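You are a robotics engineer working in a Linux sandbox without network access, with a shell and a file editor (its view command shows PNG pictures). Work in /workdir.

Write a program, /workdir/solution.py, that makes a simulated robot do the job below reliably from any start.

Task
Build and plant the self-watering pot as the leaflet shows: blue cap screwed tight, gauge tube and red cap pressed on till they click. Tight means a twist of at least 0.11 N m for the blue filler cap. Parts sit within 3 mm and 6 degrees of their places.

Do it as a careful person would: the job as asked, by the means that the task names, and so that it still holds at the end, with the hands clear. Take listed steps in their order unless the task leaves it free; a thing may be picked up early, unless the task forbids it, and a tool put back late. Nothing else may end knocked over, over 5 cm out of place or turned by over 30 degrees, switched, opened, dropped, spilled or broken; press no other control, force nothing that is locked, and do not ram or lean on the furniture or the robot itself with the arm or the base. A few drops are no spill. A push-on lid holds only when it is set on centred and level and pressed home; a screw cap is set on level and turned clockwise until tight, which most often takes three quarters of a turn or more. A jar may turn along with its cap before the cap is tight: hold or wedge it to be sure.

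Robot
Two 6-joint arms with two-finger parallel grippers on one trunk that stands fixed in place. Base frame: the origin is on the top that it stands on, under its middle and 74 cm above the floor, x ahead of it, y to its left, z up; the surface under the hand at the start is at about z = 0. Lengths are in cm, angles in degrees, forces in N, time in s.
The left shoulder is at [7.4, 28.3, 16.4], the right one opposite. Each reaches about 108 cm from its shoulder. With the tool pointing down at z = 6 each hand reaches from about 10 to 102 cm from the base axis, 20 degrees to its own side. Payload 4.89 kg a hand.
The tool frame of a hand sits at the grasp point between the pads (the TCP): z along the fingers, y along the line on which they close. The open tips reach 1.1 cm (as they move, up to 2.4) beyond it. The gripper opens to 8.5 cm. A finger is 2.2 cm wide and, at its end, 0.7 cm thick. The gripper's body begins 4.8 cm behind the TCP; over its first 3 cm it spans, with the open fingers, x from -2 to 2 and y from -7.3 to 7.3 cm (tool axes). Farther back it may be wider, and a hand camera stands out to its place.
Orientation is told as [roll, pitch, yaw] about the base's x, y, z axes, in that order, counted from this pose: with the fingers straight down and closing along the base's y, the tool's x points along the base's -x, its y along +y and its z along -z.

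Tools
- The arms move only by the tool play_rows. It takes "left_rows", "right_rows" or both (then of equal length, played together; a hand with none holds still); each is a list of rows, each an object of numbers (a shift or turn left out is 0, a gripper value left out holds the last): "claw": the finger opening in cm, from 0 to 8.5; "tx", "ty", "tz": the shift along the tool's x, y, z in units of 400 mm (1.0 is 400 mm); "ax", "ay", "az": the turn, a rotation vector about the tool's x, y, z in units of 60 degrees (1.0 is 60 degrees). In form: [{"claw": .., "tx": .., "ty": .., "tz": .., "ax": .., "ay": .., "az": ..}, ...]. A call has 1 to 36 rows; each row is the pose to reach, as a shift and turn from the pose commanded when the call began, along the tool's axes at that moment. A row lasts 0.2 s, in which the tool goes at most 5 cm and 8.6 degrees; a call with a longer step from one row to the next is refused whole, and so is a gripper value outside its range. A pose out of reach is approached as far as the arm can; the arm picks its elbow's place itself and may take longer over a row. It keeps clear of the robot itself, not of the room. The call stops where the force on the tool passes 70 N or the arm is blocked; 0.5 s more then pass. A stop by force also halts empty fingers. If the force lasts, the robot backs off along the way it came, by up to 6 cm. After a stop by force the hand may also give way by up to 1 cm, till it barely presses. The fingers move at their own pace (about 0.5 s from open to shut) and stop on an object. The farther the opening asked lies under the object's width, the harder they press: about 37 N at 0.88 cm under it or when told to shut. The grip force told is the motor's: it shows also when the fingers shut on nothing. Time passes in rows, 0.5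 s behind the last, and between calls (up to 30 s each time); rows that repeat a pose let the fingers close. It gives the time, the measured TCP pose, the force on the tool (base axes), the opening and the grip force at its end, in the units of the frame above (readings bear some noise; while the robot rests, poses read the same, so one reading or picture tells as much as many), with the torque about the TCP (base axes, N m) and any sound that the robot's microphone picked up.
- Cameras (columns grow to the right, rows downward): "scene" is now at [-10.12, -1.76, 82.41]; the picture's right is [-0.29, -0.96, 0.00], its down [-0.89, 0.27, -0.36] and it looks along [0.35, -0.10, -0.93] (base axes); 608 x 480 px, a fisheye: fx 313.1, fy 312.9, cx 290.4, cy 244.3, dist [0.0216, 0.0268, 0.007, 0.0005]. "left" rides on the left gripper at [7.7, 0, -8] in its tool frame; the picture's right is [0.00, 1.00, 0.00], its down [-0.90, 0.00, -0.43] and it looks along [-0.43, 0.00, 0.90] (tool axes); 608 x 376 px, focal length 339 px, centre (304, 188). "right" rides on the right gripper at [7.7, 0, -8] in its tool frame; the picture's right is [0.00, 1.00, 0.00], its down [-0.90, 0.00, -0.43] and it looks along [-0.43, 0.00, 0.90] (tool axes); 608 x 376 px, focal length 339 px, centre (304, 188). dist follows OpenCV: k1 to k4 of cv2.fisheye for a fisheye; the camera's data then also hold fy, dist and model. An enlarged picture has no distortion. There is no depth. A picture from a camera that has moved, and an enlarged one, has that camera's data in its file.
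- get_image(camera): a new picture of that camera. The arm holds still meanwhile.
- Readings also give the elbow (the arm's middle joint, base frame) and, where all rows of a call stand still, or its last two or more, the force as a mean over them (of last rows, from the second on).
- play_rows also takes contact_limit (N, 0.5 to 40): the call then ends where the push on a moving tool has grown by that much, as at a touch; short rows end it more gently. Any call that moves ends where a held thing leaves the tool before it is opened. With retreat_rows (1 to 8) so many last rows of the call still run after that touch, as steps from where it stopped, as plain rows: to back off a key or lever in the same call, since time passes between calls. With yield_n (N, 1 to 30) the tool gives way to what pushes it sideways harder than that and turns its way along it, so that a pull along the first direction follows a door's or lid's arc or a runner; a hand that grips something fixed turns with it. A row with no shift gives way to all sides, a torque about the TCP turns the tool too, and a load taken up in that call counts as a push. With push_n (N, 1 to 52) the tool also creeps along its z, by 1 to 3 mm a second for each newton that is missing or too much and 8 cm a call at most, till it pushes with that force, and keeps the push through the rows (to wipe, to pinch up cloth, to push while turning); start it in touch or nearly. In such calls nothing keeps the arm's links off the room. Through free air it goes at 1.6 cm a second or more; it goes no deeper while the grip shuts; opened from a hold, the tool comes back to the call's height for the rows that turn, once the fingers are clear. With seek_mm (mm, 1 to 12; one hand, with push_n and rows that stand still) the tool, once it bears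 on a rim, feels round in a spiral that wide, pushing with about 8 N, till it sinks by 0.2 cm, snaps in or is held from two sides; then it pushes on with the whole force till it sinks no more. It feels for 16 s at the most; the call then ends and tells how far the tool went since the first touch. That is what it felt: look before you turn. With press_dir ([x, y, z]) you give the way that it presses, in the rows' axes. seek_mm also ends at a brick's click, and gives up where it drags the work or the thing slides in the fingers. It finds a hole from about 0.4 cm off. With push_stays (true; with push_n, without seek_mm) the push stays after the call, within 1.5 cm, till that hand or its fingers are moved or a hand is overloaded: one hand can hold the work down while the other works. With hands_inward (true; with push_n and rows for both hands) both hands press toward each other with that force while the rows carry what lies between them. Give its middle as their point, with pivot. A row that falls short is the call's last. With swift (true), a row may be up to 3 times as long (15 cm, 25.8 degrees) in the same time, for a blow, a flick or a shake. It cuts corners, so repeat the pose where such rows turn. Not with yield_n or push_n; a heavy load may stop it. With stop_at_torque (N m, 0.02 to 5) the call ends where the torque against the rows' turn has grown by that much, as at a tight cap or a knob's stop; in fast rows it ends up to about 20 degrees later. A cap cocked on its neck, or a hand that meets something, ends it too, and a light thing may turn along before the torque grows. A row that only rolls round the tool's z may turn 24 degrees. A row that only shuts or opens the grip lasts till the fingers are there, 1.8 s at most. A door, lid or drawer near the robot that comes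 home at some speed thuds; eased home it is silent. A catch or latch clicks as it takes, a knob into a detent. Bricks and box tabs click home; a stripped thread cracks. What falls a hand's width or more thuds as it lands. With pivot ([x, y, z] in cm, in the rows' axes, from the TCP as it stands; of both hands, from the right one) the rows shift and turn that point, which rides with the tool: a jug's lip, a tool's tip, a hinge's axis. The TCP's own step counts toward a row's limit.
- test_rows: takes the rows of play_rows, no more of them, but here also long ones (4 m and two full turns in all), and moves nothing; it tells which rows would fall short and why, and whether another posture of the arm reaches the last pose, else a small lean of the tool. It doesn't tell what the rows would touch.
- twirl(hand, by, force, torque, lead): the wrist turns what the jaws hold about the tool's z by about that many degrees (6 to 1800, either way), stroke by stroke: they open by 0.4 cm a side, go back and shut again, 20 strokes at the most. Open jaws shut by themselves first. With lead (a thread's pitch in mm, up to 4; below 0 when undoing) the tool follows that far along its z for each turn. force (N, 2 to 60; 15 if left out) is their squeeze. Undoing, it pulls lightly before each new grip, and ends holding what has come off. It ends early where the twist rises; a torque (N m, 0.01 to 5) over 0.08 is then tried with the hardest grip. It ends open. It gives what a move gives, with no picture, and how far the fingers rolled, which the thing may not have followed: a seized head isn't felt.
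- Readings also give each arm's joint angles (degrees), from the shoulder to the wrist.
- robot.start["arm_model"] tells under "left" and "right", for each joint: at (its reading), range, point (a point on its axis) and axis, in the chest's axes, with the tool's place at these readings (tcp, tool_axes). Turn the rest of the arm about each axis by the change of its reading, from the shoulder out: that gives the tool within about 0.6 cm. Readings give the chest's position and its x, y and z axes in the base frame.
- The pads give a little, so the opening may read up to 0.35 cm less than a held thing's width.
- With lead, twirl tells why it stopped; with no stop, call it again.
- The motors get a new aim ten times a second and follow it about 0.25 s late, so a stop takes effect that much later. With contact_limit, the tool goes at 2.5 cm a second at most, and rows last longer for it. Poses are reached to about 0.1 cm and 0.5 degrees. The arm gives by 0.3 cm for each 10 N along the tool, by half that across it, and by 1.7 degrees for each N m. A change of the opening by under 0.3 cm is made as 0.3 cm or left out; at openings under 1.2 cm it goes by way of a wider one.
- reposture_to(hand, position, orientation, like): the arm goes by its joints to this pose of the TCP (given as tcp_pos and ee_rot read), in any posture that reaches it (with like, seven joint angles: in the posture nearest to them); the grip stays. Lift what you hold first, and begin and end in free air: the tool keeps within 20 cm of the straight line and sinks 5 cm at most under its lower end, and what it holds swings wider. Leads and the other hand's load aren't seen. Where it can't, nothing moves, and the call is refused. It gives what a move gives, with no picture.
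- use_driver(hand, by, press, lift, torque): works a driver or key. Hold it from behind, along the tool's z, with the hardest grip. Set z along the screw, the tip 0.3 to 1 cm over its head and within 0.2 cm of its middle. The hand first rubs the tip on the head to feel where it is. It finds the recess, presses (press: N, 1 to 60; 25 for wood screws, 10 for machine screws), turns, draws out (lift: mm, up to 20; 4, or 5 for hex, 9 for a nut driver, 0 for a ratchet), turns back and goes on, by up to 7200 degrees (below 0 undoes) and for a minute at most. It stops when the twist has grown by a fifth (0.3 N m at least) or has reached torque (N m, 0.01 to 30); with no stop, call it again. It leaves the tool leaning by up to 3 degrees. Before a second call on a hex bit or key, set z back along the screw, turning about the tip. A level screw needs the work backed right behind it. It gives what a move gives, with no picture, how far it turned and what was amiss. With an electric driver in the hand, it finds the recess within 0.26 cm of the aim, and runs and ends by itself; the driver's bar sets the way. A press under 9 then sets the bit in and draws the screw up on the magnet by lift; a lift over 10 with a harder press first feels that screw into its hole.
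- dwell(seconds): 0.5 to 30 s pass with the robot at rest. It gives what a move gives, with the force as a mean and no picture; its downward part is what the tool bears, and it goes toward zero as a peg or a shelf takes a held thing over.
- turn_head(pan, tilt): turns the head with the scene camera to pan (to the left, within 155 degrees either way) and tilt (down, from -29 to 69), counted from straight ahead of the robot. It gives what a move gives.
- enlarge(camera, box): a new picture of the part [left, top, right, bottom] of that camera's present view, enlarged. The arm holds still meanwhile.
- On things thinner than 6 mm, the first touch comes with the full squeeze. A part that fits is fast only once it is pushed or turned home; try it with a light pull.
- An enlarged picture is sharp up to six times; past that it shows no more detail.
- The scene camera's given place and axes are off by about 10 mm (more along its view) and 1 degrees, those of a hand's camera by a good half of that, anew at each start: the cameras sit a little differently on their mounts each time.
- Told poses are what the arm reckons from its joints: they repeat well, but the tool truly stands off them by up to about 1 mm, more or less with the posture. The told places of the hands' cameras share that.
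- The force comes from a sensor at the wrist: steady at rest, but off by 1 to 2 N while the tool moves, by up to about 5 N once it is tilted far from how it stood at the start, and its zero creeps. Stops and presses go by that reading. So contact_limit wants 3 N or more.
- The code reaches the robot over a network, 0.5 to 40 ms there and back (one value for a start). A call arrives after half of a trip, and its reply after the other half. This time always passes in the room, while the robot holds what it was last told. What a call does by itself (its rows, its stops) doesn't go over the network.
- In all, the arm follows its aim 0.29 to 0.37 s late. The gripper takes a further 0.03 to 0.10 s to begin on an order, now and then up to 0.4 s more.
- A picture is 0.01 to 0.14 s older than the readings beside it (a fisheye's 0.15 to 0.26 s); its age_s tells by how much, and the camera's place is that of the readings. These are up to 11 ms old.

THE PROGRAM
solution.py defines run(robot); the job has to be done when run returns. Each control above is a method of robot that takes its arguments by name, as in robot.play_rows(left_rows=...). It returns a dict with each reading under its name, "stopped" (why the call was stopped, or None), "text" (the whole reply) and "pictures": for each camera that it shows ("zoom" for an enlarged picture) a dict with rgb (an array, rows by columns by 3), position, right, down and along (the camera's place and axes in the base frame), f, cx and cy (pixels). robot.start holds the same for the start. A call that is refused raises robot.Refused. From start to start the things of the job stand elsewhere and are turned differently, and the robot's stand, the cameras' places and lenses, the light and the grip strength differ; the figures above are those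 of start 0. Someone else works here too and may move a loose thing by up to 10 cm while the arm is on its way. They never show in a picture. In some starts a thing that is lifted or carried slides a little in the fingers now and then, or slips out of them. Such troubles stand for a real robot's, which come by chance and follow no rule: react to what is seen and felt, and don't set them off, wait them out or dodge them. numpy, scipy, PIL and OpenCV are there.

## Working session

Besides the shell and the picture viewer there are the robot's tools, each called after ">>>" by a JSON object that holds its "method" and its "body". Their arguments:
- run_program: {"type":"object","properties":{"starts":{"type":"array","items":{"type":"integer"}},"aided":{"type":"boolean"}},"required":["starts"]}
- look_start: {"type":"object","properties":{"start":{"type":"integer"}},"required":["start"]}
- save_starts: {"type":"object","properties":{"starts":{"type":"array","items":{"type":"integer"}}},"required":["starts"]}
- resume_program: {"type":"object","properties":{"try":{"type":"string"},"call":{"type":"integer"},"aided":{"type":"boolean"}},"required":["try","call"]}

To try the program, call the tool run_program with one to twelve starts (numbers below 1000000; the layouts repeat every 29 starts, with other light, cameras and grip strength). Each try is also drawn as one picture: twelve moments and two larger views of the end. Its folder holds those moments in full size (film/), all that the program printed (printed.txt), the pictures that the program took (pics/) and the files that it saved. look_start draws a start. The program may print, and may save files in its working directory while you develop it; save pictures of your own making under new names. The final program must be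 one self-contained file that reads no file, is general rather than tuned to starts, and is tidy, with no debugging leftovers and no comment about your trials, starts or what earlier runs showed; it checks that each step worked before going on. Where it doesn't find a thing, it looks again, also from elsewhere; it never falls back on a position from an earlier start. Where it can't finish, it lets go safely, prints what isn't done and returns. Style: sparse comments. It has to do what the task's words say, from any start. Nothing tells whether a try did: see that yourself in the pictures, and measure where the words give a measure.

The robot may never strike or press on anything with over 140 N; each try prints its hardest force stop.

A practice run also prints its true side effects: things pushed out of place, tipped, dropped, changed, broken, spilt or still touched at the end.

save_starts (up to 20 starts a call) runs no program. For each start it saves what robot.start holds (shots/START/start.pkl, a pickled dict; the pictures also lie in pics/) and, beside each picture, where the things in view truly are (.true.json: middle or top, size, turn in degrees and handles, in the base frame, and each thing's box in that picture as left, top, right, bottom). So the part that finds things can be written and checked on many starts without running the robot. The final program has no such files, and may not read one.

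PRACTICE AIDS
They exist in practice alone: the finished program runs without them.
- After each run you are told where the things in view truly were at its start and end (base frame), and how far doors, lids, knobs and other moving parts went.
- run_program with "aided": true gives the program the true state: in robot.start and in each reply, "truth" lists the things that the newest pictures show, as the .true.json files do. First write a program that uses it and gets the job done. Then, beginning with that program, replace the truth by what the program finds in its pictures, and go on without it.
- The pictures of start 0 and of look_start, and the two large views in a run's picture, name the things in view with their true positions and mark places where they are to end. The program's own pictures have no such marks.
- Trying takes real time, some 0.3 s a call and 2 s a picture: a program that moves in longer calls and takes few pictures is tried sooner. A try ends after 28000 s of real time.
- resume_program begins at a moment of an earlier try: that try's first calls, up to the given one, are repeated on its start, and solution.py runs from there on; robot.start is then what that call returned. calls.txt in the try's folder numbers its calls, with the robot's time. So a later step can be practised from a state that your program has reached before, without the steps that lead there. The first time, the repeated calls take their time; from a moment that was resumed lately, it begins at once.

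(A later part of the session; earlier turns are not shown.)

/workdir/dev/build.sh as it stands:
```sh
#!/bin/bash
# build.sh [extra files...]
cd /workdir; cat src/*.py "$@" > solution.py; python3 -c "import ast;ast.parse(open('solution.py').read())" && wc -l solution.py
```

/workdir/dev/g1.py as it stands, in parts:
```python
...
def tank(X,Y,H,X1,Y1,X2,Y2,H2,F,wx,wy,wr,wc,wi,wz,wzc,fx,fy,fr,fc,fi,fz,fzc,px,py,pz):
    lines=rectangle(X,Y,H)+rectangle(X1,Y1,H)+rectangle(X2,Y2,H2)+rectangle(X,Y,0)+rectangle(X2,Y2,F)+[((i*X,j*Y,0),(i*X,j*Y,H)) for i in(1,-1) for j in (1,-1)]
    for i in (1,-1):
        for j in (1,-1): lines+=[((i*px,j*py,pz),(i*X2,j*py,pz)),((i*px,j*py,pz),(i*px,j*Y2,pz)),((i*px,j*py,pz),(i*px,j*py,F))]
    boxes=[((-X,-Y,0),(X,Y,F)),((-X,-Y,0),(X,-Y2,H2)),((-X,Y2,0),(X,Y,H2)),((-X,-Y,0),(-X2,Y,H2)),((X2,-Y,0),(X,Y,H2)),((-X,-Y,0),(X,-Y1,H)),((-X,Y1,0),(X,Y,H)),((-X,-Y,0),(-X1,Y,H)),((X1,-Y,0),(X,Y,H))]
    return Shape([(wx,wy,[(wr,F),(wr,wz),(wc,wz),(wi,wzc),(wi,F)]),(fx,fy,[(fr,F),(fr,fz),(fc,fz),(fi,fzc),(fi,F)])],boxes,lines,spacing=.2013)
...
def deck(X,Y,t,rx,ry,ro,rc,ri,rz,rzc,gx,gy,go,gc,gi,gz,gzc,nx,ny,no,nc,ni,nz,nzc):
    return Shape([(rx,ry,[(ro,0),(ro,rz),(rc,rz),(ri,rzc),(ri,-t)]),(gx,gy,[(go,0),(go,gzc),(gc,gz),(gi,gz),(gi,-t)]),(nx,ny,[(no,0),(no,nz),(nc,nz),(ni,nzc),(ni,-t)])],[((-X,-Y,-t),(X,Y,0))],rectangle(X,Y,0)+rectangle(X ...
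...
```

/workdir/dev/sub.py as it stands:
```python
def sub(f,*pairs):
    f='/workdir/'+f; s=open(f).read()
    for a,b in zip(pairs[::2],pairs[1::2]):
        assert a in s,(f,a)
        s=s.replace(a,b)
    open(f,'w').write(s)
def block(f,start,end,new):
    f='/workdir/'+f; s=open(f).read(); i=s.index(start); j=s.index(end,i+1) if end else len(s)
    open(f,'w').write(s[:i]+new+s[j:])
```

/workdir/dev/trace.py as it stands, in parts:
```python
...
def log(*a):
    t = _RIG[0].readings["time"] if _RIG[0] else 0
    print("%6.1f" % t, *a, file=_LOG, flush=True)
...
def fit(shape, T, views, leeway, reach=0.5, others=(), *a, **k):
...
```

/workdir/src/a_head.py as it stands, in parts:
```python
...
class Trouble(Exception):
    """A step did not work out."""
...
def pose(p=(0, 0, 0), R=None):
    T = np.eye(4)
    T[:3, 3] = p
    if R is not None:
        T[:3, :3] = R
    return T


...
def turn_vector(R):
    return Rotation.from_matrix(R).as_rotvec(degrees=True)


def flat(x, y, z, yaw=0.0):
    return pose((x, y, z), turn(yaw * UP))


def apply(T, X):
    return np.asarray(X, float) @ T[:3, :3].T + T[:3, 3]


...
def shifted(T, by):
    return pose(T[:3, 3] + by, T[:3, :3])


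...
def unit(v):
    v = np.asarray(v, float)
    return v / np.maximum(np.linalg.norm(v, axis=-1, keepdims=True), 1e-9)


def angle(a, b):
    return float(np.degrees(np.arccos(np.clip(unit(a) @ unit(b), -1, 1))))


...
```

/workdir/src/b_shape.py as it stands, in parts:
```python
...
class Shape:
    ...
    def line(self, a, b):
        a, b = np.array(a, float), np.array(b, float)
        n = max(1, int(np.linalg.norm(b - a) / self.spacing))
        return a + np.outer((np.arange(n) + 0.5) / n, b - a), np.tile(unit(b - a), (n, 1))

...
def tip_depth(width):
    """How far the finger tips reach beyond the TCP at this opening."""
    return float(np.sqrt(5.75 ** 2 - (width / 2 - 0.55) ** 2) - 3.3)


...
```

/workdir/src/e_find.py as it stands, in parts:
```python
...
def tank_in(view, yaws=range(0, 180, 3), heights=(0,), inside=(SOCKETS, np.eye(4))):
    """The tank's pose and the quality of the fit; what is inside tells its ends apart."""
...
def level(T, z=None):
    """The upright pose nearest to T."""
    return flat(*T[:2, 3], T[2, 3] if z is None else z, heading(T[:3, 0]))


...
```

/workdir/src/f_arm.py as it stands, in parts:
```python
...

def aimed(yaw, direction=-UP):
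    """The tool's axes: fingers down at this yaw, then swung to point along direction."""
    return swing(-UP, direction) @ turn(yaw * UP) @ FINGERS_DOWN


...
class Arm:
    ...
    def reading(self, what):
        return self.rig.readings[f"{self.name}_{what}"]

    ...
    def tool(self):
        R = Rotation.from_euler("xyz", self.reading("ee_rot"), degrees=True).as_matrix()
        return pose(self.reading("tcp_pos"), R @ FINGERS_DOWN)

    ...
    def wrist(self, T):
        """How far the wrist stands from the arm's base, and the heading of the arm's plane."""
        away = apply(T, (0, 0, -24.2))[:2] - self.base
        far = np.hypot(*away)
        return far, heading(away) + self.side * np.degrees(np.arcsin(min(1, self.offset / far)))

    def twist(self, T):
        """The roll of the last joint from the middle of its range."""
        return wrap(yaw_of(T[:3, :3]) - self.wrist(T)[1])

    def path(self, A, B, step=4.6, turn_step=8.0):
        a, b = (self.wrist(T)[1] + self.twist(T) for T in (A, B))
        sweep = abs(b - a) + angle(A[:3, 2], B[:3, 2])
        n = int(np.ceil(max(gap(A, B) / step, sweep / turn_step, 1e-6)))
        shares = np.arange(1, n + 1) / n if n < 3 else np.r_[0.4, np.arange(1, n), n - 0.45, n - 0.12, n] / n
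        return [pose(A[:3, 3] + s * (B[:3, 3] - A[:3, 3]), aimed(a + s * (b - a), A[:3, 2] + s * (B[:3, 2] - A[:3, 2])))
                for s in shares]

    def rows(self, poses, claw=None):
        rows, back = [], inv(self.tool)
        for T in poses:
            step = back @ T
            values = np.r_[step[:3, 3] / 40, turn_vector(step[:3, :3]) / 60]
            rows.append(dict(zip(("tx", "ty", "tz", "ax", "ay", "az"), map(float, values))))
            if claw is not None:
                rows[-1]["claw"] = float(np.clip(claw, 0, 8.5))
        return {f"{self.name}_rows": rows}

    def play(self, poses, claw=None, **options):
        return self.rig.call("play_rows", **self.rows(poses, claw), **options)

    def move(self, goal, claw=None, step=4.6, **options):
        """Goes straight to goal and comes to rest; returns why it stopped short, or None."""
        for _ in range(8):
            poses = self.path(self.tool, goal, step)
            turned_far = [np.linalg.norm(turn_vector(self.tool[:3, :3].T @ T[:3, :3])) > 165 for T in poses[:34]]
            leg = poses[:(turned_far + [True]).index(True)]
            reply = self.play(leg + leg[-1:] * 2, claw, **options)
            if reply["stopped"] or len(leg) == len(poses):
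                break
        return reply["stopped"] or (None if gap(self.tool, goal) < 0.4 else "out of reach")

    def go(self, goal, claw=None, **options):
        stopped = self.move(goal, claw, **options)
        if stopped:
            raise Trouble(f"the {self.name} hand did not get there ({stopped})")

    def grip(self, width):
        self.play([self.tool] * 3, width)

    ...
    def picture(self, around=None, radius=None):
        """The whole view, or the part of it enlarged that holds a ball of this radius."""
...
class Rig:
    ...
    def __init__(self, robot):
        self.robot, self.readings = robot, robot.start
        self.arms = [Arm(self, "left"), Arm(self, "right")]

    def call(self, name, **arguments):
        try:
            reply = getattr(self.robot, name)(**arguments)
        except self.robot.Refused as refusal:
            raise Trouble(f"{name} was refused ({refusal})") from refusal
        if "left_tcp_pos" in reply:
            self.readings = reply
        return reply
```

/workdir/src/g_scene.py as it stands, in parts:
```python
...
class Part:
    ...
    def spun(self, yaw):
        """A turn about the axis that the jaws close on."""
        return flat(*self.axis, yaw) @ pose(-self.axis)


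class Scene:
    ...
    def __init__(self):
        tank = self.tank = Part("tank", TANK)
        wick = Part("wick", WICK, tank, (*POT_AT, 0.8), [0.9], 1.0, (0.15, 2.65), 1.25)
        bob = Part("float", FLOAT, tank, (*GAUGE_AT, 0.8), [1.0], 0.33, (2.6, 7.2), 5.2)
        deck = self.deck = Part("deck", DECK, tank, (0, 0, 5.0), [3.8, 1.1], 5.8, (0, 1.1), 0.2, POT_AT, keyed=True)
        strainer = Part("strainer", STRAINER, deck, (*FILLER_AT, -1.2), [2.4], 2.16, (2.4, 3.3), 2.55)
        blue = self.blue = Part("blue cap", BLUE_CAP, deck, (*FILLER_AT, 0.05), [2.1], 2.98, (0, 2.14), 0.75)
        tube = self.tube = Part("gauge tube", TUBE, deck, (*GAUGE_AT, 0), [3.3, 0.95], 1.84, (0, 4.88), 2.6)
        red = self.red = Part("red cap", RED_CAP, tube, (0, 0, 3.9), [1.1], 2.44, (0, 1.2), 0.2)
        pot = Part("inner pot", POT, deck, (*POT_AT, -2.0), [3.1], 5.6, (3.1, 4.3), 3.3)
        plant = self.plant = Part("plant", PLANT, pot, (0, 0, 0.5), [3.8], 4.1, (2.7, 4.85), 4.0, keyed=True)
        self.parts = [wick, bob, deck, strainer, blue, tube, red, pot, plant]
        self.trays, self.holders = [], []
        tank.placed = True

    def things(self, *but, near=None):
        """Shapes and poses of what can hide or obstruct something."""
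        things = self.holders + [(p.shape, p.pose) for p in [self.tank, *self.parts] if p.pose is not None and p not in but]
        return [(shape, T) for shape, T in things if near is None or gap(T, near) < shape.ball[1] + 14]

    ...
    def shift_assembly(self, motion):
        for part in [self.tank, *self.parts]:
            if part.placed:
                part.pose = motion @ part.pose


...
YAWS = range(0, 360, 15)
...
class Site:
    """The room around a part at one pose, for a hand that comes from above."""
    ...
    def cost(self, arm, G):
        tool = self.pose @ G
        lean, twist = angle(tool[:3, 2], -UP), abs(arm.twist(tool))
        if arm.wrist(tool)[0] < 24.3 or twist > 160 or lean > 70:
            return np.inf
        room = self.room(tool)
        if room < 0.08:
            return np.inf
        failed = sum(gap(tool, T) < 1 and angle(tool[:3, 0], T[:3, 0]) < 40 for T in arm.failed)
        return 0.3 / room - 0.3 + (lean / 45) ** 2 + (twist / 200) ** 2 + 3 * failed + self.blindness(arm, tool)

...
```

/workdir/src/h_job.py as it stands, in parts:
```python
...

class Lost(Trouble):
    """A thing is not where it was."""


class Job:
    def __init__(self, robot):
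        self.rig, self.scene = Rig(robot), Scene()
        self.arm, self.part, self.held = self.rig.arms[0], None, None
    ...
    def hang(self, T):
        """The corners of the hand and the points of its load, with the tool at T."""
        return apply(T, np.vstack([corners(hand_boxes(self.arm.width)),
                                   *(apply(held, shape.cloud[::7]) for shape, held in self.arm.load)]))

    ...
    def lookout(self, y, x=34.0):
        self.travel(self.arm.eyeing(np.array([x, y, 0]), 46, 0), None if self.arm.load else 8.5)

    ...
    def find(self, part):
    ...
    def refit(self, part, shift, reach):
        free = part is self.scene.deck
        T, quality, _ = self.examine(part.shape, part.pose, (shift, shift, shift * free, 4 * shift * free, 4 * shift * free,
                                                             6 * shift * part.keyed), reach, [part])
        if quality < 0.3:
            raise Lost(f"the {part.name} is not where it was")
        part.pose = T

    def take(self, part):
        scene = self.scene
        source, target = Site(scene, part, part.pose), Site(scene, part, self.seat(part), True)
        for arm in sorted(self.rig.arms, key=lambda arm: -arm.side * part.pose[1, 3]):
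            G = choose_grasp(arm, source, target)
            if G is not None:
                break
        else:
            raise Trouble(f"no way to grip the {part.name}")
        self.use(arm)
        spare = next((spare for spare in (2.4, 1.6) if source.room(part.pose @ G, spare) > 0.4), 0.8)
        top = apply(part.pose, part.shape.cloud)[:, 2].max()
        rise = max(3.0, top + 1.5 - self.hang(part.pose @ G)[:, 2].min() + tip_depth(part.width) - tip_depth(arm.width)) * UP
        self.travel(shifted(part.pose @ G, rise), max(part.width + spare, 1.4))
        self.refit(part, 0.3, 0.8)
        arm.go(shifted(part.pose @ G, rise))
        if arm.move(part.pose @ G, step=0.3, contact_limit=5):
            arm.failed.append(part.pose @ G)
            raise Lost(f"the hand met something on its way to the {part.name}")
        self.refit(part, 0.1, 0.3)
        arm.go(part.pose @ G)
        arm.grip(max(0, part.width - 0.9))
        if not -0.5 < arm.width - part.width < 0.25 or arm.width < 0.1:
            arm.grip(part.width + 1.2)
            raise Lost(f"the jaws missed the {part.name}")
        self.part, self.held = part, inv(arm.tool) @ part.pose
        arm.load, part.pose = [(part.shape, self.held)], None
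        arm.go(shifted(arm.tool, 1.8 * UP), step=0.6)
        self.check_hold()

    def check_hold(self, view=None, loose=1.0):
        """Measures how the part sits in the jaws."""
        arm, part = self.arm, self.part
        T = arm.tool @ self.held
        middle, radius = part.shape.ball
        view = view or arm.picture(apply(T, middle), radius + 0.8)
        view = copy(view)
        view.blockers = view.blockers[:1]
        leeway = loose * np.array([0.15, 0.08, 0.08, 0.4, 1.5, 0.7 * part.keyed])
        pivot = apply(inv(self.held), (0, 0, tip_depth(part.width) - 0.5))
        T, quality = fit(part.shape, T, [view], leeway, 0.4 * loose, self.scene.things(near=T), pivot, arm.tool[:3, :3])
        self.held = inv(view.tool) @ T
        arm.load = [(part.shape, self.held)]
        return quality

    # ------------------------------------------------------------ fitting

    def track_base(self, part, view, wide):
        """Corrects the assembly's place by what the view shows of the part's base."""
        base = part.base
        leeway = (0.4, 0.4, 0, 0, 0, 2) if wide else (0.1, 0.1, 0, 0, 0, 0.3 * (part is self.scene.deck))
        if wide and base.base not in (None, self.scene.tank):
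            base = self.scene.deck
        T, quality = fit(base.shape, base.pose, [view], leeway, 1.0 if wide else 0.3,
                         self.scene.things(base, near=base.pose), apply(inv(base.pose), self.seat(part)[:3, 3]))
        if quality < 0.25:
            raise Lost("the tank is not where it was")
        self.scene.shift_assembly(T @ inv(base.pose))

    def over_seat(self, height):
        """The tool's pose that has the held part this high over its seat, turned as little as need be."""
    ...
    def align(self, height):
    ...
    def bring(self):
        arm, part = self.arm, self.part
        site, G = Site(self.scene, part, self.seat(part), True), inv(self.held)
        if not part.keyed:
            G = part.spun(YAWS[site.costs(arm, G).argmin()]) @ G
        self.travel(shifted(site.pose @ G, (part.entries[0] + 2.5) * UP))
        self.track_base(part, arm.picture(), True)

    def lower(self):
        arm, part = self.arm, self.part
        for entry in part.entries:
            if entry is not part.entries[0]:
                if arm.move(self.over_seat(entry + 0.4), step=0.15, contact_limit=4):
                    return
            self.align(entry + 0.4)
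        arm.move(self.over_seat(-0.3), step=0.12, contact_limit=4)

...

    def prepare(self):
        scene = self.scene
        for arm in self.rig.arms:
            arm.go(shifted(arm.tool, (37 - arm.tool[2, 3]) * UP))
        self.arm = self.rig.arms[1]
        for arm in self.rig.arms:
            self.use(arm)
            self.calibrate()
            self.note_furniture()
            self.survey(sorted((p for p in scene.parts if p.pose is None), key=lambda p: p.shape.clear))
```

```bash
cd /workdir
python3 - <<'E'
exec(open('/workdir/dev/sub.py').read())
sub('src/g_scene.py','(0, 0, 5.0), [3.8, 1.1]','(0, 0, 5.1), [3.7, 1.0]','(*FILLER_AT, 0.05), [2.1], 2.98, (0, 2.14), 0.75','(*FILLER_AT, 0.15), [1.95], 2.98, (0, 2.14), 0.7','[3.3, 0.95]','[3.2, 0.95]')
block('src/f_arm.py','    def path(','    def rows(','''    def path(self, A, B, step=4.4, turn_step=8.0):
        """Poses from A to B that ease in and out, within the wrist's range and round the arm's own base."""
        a, b = (self.wrist(T)[1] + self.twist(T) for T in (A, B))
        sweep = abs(b - a) + angle(A[:3, 2], B[:3, 2])
        n = int(np.ceil(max(gap(A, B) / step, sweep / turn_step, 1e-6)))
        nearest, poses = min(WRIST_RADIUS, self.wrist(A)[0], self.wrist(B)[0]), []
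        for s in np.arange(1, n + 1) / n if n < 3 else np.r_[0.4, np.arange(1, n), n - 0.45, n - 0.12, n] / n:
            T = pose(A[:3, 3] + s * (B[:3, 3] - A[:3, 3]), aimed(a + s * (b - a), A[:3, 2] + s * (B[:3, 2] - A[:3, 2])))
            outward = unit((*(apply(T, WRIST)[:2] - self.base), 0))
            poses.append(shifted(T, outward * max(0, nearest - self.wrist(T)[0])))
        return poses

''')
sub('src/f_arm.py','apply(T, (0, 0, -24.2))','apply(T, WRIST)','def aimed(','WRIST, WRIST_RADIUS = (0, 0, -24.2), 24.3\n\n\ndef aimed(','step=4.6, **options','step=4.4, **options')
block('src/f_arm.py','        for _ in range(8):','    def go(','''        for _ in range(6):
            poses = self.path(self.tool, goal, step)
            turned_far = [np.linalg.norm(turn_vector(self.tool[:3, :3].T @ T[:3, :3])) > 165 for T in poses[:34]]
            leg = poses[:(turned_far + [True]).index(True)]
            stopped = self.play(leg + leg[-1:] * 2, claw, **options)["stopped"]
            if stopped or len(leg) == len(poses) and gap(self.tool, goal) < 0.3:
                return stopped
        return "out of reach"

''')
sub('src/f_arm.py','''            self.readings = reply
''','''            self.readings = reply
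        self.sounds += [line for line in reply["text"].splitlines() if line.startswith("heard")]
''','self.robot, self.readings = robot, robot.start','self.robot, self.readings, self.sounds = robot, robot.start, []')
sub('src/g_scene.py','arm.wrist(tool)[0] < 24.3','arm.wrist(tool)[0] < WRIST_RADIUS')
sub('src/h_job.py','''class Lost(Trouble):
    """A thing is not where it was."""
''','''class Lost(Trouble):
    """A part is not where it was."""

    def __init__(self, part):
        super().__init__(f"the {part.name} is not where it was")
        self.part = part
''','raise Lost(f"the {part.name} is not where it was")','raise Lost(part)','raise Lost("the tank is not where it was")','raise Lost(self.scene.tank)',
'''            raise Lost(f"the hand met something on its way to the {part.name}")''','''            raise Lost(part)''','''            raise Lost(f"the jaws missed the {part.name}")''','''            raise Lost(part)''',
'''        self.check_hold()

    def check_hold(self, view=None, loose=1.0):''','''        self.check_hold()

    def holding(self):
        return self.part is not None and max(0.1, self.part.width - 0.5) < self.arm.width < self.part.width + 0.25

    def check_hold(self, view=None):''',
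'''        arm.grip(max(0, part.width - 0.9))
        if not -0.5 < arm.width - part.width < 0.25 or arm.width < 0.1:
            arm.grip(part.width + 1.2)
            raise Lost(part)
        self.part, self.held = part, inv(arm.tool) @ part.pose
        arm.load, part.pose = [(part.shape, self.held)], None
''','''        arm.grip(max(0, part.width - 1.2))
        self.part, self.held = part, inv(arm.tool) @ part.pose
        arm.load, part.pose = [(part.shape, self.held)], None
        if not self.holding():
            raise Lost(part)
''')
block('src/h_job.py','        leeway = loose * np.array','    # ------------------------------------------------------------ fitting','''        leeway = np.array([0.15, 0.08, 0.08, 0.4, 1.5, 0.7 * part.keyed])
        pivot = apply(inv(self.held), (0, 0, tip_depth(part.width) - 0.5))
        others, axes = self.scene.things(near=T), arm.tool[:3, :3]
        T, quality = fit(part.shape, T, [view], leeway, 0.4, others, pivot, axes)
        if quality < 0.45:
            slid, better = fit(part.shape, T, [view], leeway * (3, 1, 6, 1, 6, 2), 1.5, others, pivot, axes)
            T = slid if better > quality else T
        if not self.holding():
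            raise Lost(part)
        self.held = inv(view.tool) @ T
        arm.load = [(part.shape, self.held)]

''')
block('src/h_job.py','    def lower(self):','    def prepare(','''    def height(self):
        """How high the held part is over its seat."""
        return (self.arm.tool @ self.held)[2, 3] - self.seat(self.part)[2, 3]

    def lower(self, slack):
        """Feeds the held part in till it rests no higher than slack over its seat."""
        arm, part = self.arm, self.part
        for entry in part.entries:
            if entry is not part.entries[0] and arm.move(self.over_seat(entry + 0.4), step=0.15, contact_limit=4):
                break
            self.align(entry + 0.4)
        else:
            arm.move(self.over_seat(-0.4), step=0.12, contact_limit=4)
        if self.height() > slack:
            raise Trouble(f"the {part.name} is caught {self.height():.1f} cm over its seat")

    def press(self):
        """Pushes the held part home till it clicks."""
        self.rig.sounds.clear()
        for force in (26, 36):
            self.arm.move(self.over_seat(-1.8), step=0.1, contact_limit=force)
            if self.rig.sounds:
                return
        raise Trouble(f"the {self.part.name} did not click")

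    def screw(self, cap):
        """Runs the cap down its thread, then tightens it while bearing down, which holds the tank."""
        arm = self.arm
        site, G = Site(self.scene, cap, self.seat(cap)), pose((0, 0, cap.lowest + tip_depth(cap.width)), FINGERS_DOWN)
        G = cap.spun(max(YAWS, key=lambda yaw: -abs(arm.twist(site.pose @ cap.spun(yaw) @ G) - 50))) @ G
        arm.go(shifted(site.pose @ G, 4 * UP), cap.width + 1.6)
        for turns in range(8):
            arm.go(shifted(self.seat(cap) @ G, max(0.0, 0.6 - 0.2 * turns) * UP), step=0.5)
            if "stopped:" in self.rig.call("twirl", hand=arm.name, by=360, force=15, torque=0.06, lead=2.0)["text"]:
                break
        arm.go(self.seat(cap) @ G, step=0.5)
        arm.grip(0)
        for _ in range(12):
            arm.play([arm.tool @ flat(0, 0, 0, 0.8 * i) for i in (1, 2, 3, 4, 4, 4)], push_n=12)
            if arm.reading("moment")[2] > 0.22:
                break
        arm.play([arm.tool @ pose((0, 0, -0.36))] * 3)
        arm.grip(cap.width + 1.2)
        arm.go(shifted(arm.tool, 3.2 * UP), step=1.0)

    def let_go(self):
        arm, part = self.arm, self.part
        part.pose = arm.tool @ self.held
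        arm.grip(max(part.width + 0.8, 1.4))
        self.part, arm.load = None, []
        top = apply(part.pose, part.shape.cloud)[:, 2].max()
        arm.go(shifted(arm.tool, max(2.5, top + 1.2 - self.hang(arm.tool)[:, 2].min()) * UP), step=1.0)

    def inspect(self, part):
        """Looks whether the part sits on its seat."""
        middle, radius = part.shape.ball
        view = self.arm.picture(apply(self.seat(part), middle), radius + 2)
        self.track_base(part, view, False)
        seat, others = self.seat(part), self.scene.things(part, near=part.pose)
        T, quality = fit(part.shape, seat, [view], (0.04, 0.04, 0.4, 1.5, 1.5, 2 * part.keyed), 0.8, others)
        part.placed = quality > 0.35 and gap(T, seat) < 0.25 and angle(T[:3, 2], UP) < 4
        part.pose = level(T, seat[2, 3]) if part.placed else T if quality > 0.35 else None
        return part.placed

    def find_tank(self):
        scene = self.scene
        inside = (COLLARS, scene.deck.seat) if scene.deck.placed else (SOCKETS, np.eye(4))
        for y, x in ((0, 34), (10, 30), (-10, 30), (0, 26)):
            self.lookout(y, x)
            T, quality = tank_in(self.arm.picture(), inside=inside)
            if quality > 0.4:
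                scene.shift_assembly(level(T, 0) @ inv(scene.tank.pose))
                return
        raise Trouble("the tank was not found")

    def recover(self, trouble):
        """Backs off after a mishap and brings what is known up to date."""
        arm = self.arm
        if self.part and not self.holding():
            self.part, arm.load = None, []
            arm.grip(arm.width + 2)
        arm.move(shifted(arm.tool, 4 * UP), step=1.0)
        if isinstance(trouble, Lost):
            if trouble.part is self.scene.tank:
                self.find_tank()
            else:
                trouble.part.pose = None

    def install(self, part):
        scene = self.scene
        for _ in range(6):
            try:
                if self.part is None:
                    if part.pose is None:
                        self.find(part)
                    self.take(part)
                self.bring()
                self.lower(1.3 if part is scene.blue else 0.6 if part in (scene.tube, scene.red) else 0.25)
                if part in (scene.tube, scene.red):
                    self.press()
                self.let_go()
                if part is scene.blue:
                    self.screw(part)
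                if self.inspect(part):
                    return
            except Trouble as trouble:
                print(f"{part.name}: {trouble}")
                self.recover(trouble)
        raise Trouble(f"the {part.name} would not go on")

''')
E
cat > dev/x1.py <<'E'

_print = print
def print(*a, **k):
    _print(*a, **k)
    if not k: log("PRINT", *a)
_lower = Job.lower
def _l(self, slack):
    try: _lower(self, slack)
    finally:
        if self.part: log("rest", self.part.name, "%.2f" % self.height())
Job.lower = _l
_press = Job.press
def _p(self):
    _press(self); log("pressed", self.part.name, "%.2f" % self.height())
Job.press = _p
def run(robot):
    job = Job(robot)
    try:
        job.prepare()
        for part in job.scene.parts:
            log("==", part.name)
            job.install(part)
        job.lookout(-30)
    except Trouble as t:
        print("trouble", t)
    print("cpu %.0f" % _time.process_time())
E
dev/build.sh dev/trace.py dev/x1.py
```

```text
1291 solution.py
```

>>> {"method": "run_program", "body": {"starts": [0,1,8]}}

```text
start 0: the program ran to its end; ended at 520 s after 306 calls; force stops 0; side effects: planter tip is still touched; picture: runs/014_start0/film.png
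truly, at the start (base frame, cm): pot tank middle [39.6, 7.2, 2.8], turned 155.0 degrees; yellow float middle [28.0, 32.0, 4.2], turned -90.0 degrees; grey deck middle [39.5, 25.2, 2.1], turned -97.0 degrees; green strainer middle [25.6, -31.2, 2.1], turned 73.0 degrees; black inner pot middle [40.5, -21.9, 2.6], turned -92.0 degrees; baby alocasia middle [39.5, -31.8, 4.5], turned -92.0 degrees; blue filler cap middle [24.3, -9.6, 1.2], turned -23.0 degrees; clear gauge tube middle [28.0, 25.5, 2.9], turned -90.0 degrees; red gauge cap middle [34.3, -21.1, 1.1], turned -79.0 degrees; self-watering pot leaflet middle [61.3, -2.1, 13.3], turned -88.0 degrees; teal planter tray middle [34.3, -26.7, 0.8], turned -92.0 degrees; blue planter tray middle [35.0, 32.0, 0.8], turned -90.0 degrees
truly, at the end (base frame, cm): pot tank middle [39.6, 7.2, 2.8], turned 155.0 degrees; clay wick middle [43.2, 5.5, 2.2], turned -160.0 degrees; yellow float middle [36.6, 5.5, 4.6], turned -149.0 degrees; grey deck middle [36.4, -2.1, 28.8], turned 75.0 degrees; black inner pot middle [40.5, -21.9, 2.6], turned -92.0 degrees; baby alocasia middle [39.5, -31.8, 4.5], turned -92.0 degrees; blue filler cap middle [39.9, 2.3, 28.3], turned -96.0 degrees; clear gauge tube middle [35.4, 0.6, 31.7], turned 162.0 degrees; red gauge cap middle [36.4, 0.6, 33.9], turned -161.0 degrees; self-watering pot leaflet middle [61.7, -2.0, 13.3], turned -89.0 degrees; blue planter tray middle [35.0, 32.0, 0.8], turned -90.0 degrees; blue towel middle [26.9, 57.0, 2.0], its own corners [[25.0, 57.3, 0.1], [18.5, 52.8, 1.2], [35.0, 51.6, 1.5], [41.3, 53.4, 0.1]], 21% lying open; teal planter tray middle [34.3, -26.7, 0.8], turned -92.0 degrees
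red cap: the tank is not where it was
red cap: the tank is not where it was
red cap: the tank is not where it was
red cap: the tank is not where it was
red cap: the tank is not where it was
trouble the red cap would not go on
cpu 41

start 1: the program ran to its end; ended at 232 s after 112 calls; force stops 0; side effects: none; picture: runs/014_start1/film.png
truly, at the start (base frame, cm): pot tank middle [29.4, -0.5, 2.8], turned -120.0 degrees; yellow float middle [23.0, 32.0, 4.2], turned -90.0 degrees; grey deck middle [34.9, 24.9, 2.1], turned 40.0 degrees; green strainer middle [28.5, -39.4, 1.7], turned -143.0 degrees; black inner pot middle [36.0, -21.0, 2.6], turned -90.0 degrees; baby alocasia middle [35.3, -31.0, 4.5], turned -90.0 degrees; clear gauge tube middle [23.0, 25.5, 2.9], turned -90.0 degrees; red gauge cap middle [29.9, -22.9, 1.1], turned 128.0 degrees; self-watering pot leaflet middle [55.5, 3.0, 13.3], turned -90.0 degrees; tube plug middle [49.3, -57.0, 0.7], turned 90.0 degrees; tube plug middle [49.3, -58.9, 0.7], turned 90.0 degrees; teal planter tray middle [30.0, -26.0, 0.8], turned -90.0 degrees; tube plug middle [49.3, -60.8, 0.7], turned 90.0 degrees; tube plug middle [49.3, -62.7, 0.7], turned 90.0 degrees; blue planter tray middle [30.0, 32.0, 0.8], turned -90.0 degrees
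truly, at the end (base frame, cm): pot tank middle [29.4, -0.5, 2.8], turned -120.0 degrees; clay wick middle [31.4, 2.9, 2.2], turned -135.0 degrees; yellow float middle [30.8, -3.7, 4.6], turned -154.0 degrees; grey deck middle [34.9, 24.9, 2.1], turned 40.0 degrees; green strainer middle [28.5, -39.4, 1.7], turned -143.0 degrees; black inner pot middle [36.0, -21.0, 2.6], turned -90.0 degrees; baby alocasia middle [35.3, -31.0, 4.5], turned -90.0 degrees; blue filler cap middle [20.2, -42.9, 1.2], turned -124.0 degrees; clear gauge tube middle [23.0, 25.5, 2.9], turned -90.0 degrees; red gauge cap middle [29.9, -22.9, 1.1], turned 128.0 degrees; self-watering pot leaflet middle [55.5, 3.0, 13.3], turned -90.0 degrees; tube plug middle [49.3, -57.0, 0.7], turned 90.0 degrees; teal planter tray middle [30.0, -26.0, 0.8], turned -90.0 degrees; drip tube middle [21.5, -57.0, 0.2]; tube plug middle [49.3, -66.5, 0.7], turned 90.0 degrees; drip tube middle [21.5, -58.9, 0.2]
wick: the wick is not where it was
solution.py:818: RuntimeWarning: Mean of empty slice.
  return 0.3 / (seen.mean() + 0.08) - 0.3
  ret = ret.dtype.type(ret / rcount)
deck: no way to grip the deck
deck: no way to grip the deck
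deck: no way to grip the deck
deck: no way to grip the deck
deck: no way to grip the deck
deck: no way to grip the deck
trouble the deck would not go on
cpu 89

start 8: the program ran to its end; ended at 216 s after 116 calls; force stops 0; side effects: none; picture: runs/014_start8/film.png
truly, at the start (base frame, cm): pot tank middle [37.0, 8.0, 2.8], turned 95.0 degrees; grey deck middle [49.5, 34.1, 2.3], turned 12.0 degrees; green strainer middle [32.9, -30.9, 2.1], turned -96.0 degrees; black inner pot middle [41.0, -21.0, 2.6], turned -90.0 degrees; baby alocasia middle [40.3, -31.0, 4.5], turned -90.0 degrees; blue filler cap middle [27.6, -45.8, 1.2], turned 114.0 degrees; clear gauge tube middle [28.0, 25.5, 2.9], turned -90.0 degrees; red gauge cap middle [24.3, -36.5, 1.1], turned -70.0 degrees; self-watering pot leaflet middle [60.5, 3.0, 13.3], turned -90.0 degrees; teal planter tray middle [35.0, -26.0, 0.8], turned -90.0 degrees; blue planter tray middle [35.0, 32.0, 0.8], turned -90.0 degrees
truly, at the end (base frame, cm): pot tank middle [37.0, 8.0, 2.8], turned 95.0 degrees; clay wick middle [37.4, 4.1, 2.2], turned -176.0 degrees; yellow float middle [34.0, 9.8, 4.6], turned -165.0 degrees; grey deck middle [49.5, 34.1, 2.3], turned 12.0 degrees; green strainer middle [32.9, -30.9, 2.1], turned -96.0 degrees; black inner pot middle [41.0, -21.0, 2.6], turned -90.0 degrees; baby alocasia middle [40.3, -31.0, 4.5], turned -90.0 degrees; blue filler cap middle [27.6, -45.8, 1.2], turned 114.0 degrees; clear gauge tube middle [28.0, 25.5, 2.9], turned -90.0 degrees; red gauge cap middle [24.3, -36.5, 1.1], turned -70.0 degrees; self-watering pot leaflet middle [60.5, 3.0, 13.3], turned -90.0 degrees; teal planter tray middle [35.0, -26.0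, 0.8], turned -90.0 degrees; tube plug middle [54.3, -57.0, 0.7], turned 90.0 degrees; tube plug middle [54.3, -58.9, 0.7], turned 90.0 degrees; drip tube middle [26.5, -57.0, 0.2]; blue planter tray middle [35.0, 32.0, 0.8], turned -90.0 degrees
solution.py:818: RuntimeWarning: Mean of empty slice.
  return 0.3 / (seen.mean() + 0.08) - 0.3
  ret = ret.dtype.type(ret / rcount)
deck: no way to grip the deck
deck: no way to grip the deck
deck: no way to grip the deck
deck: no way to grip the deck
deck: no way to grip the deck
deck: no way to grip the deck
trouble the deck would not go on
cpu 73
```

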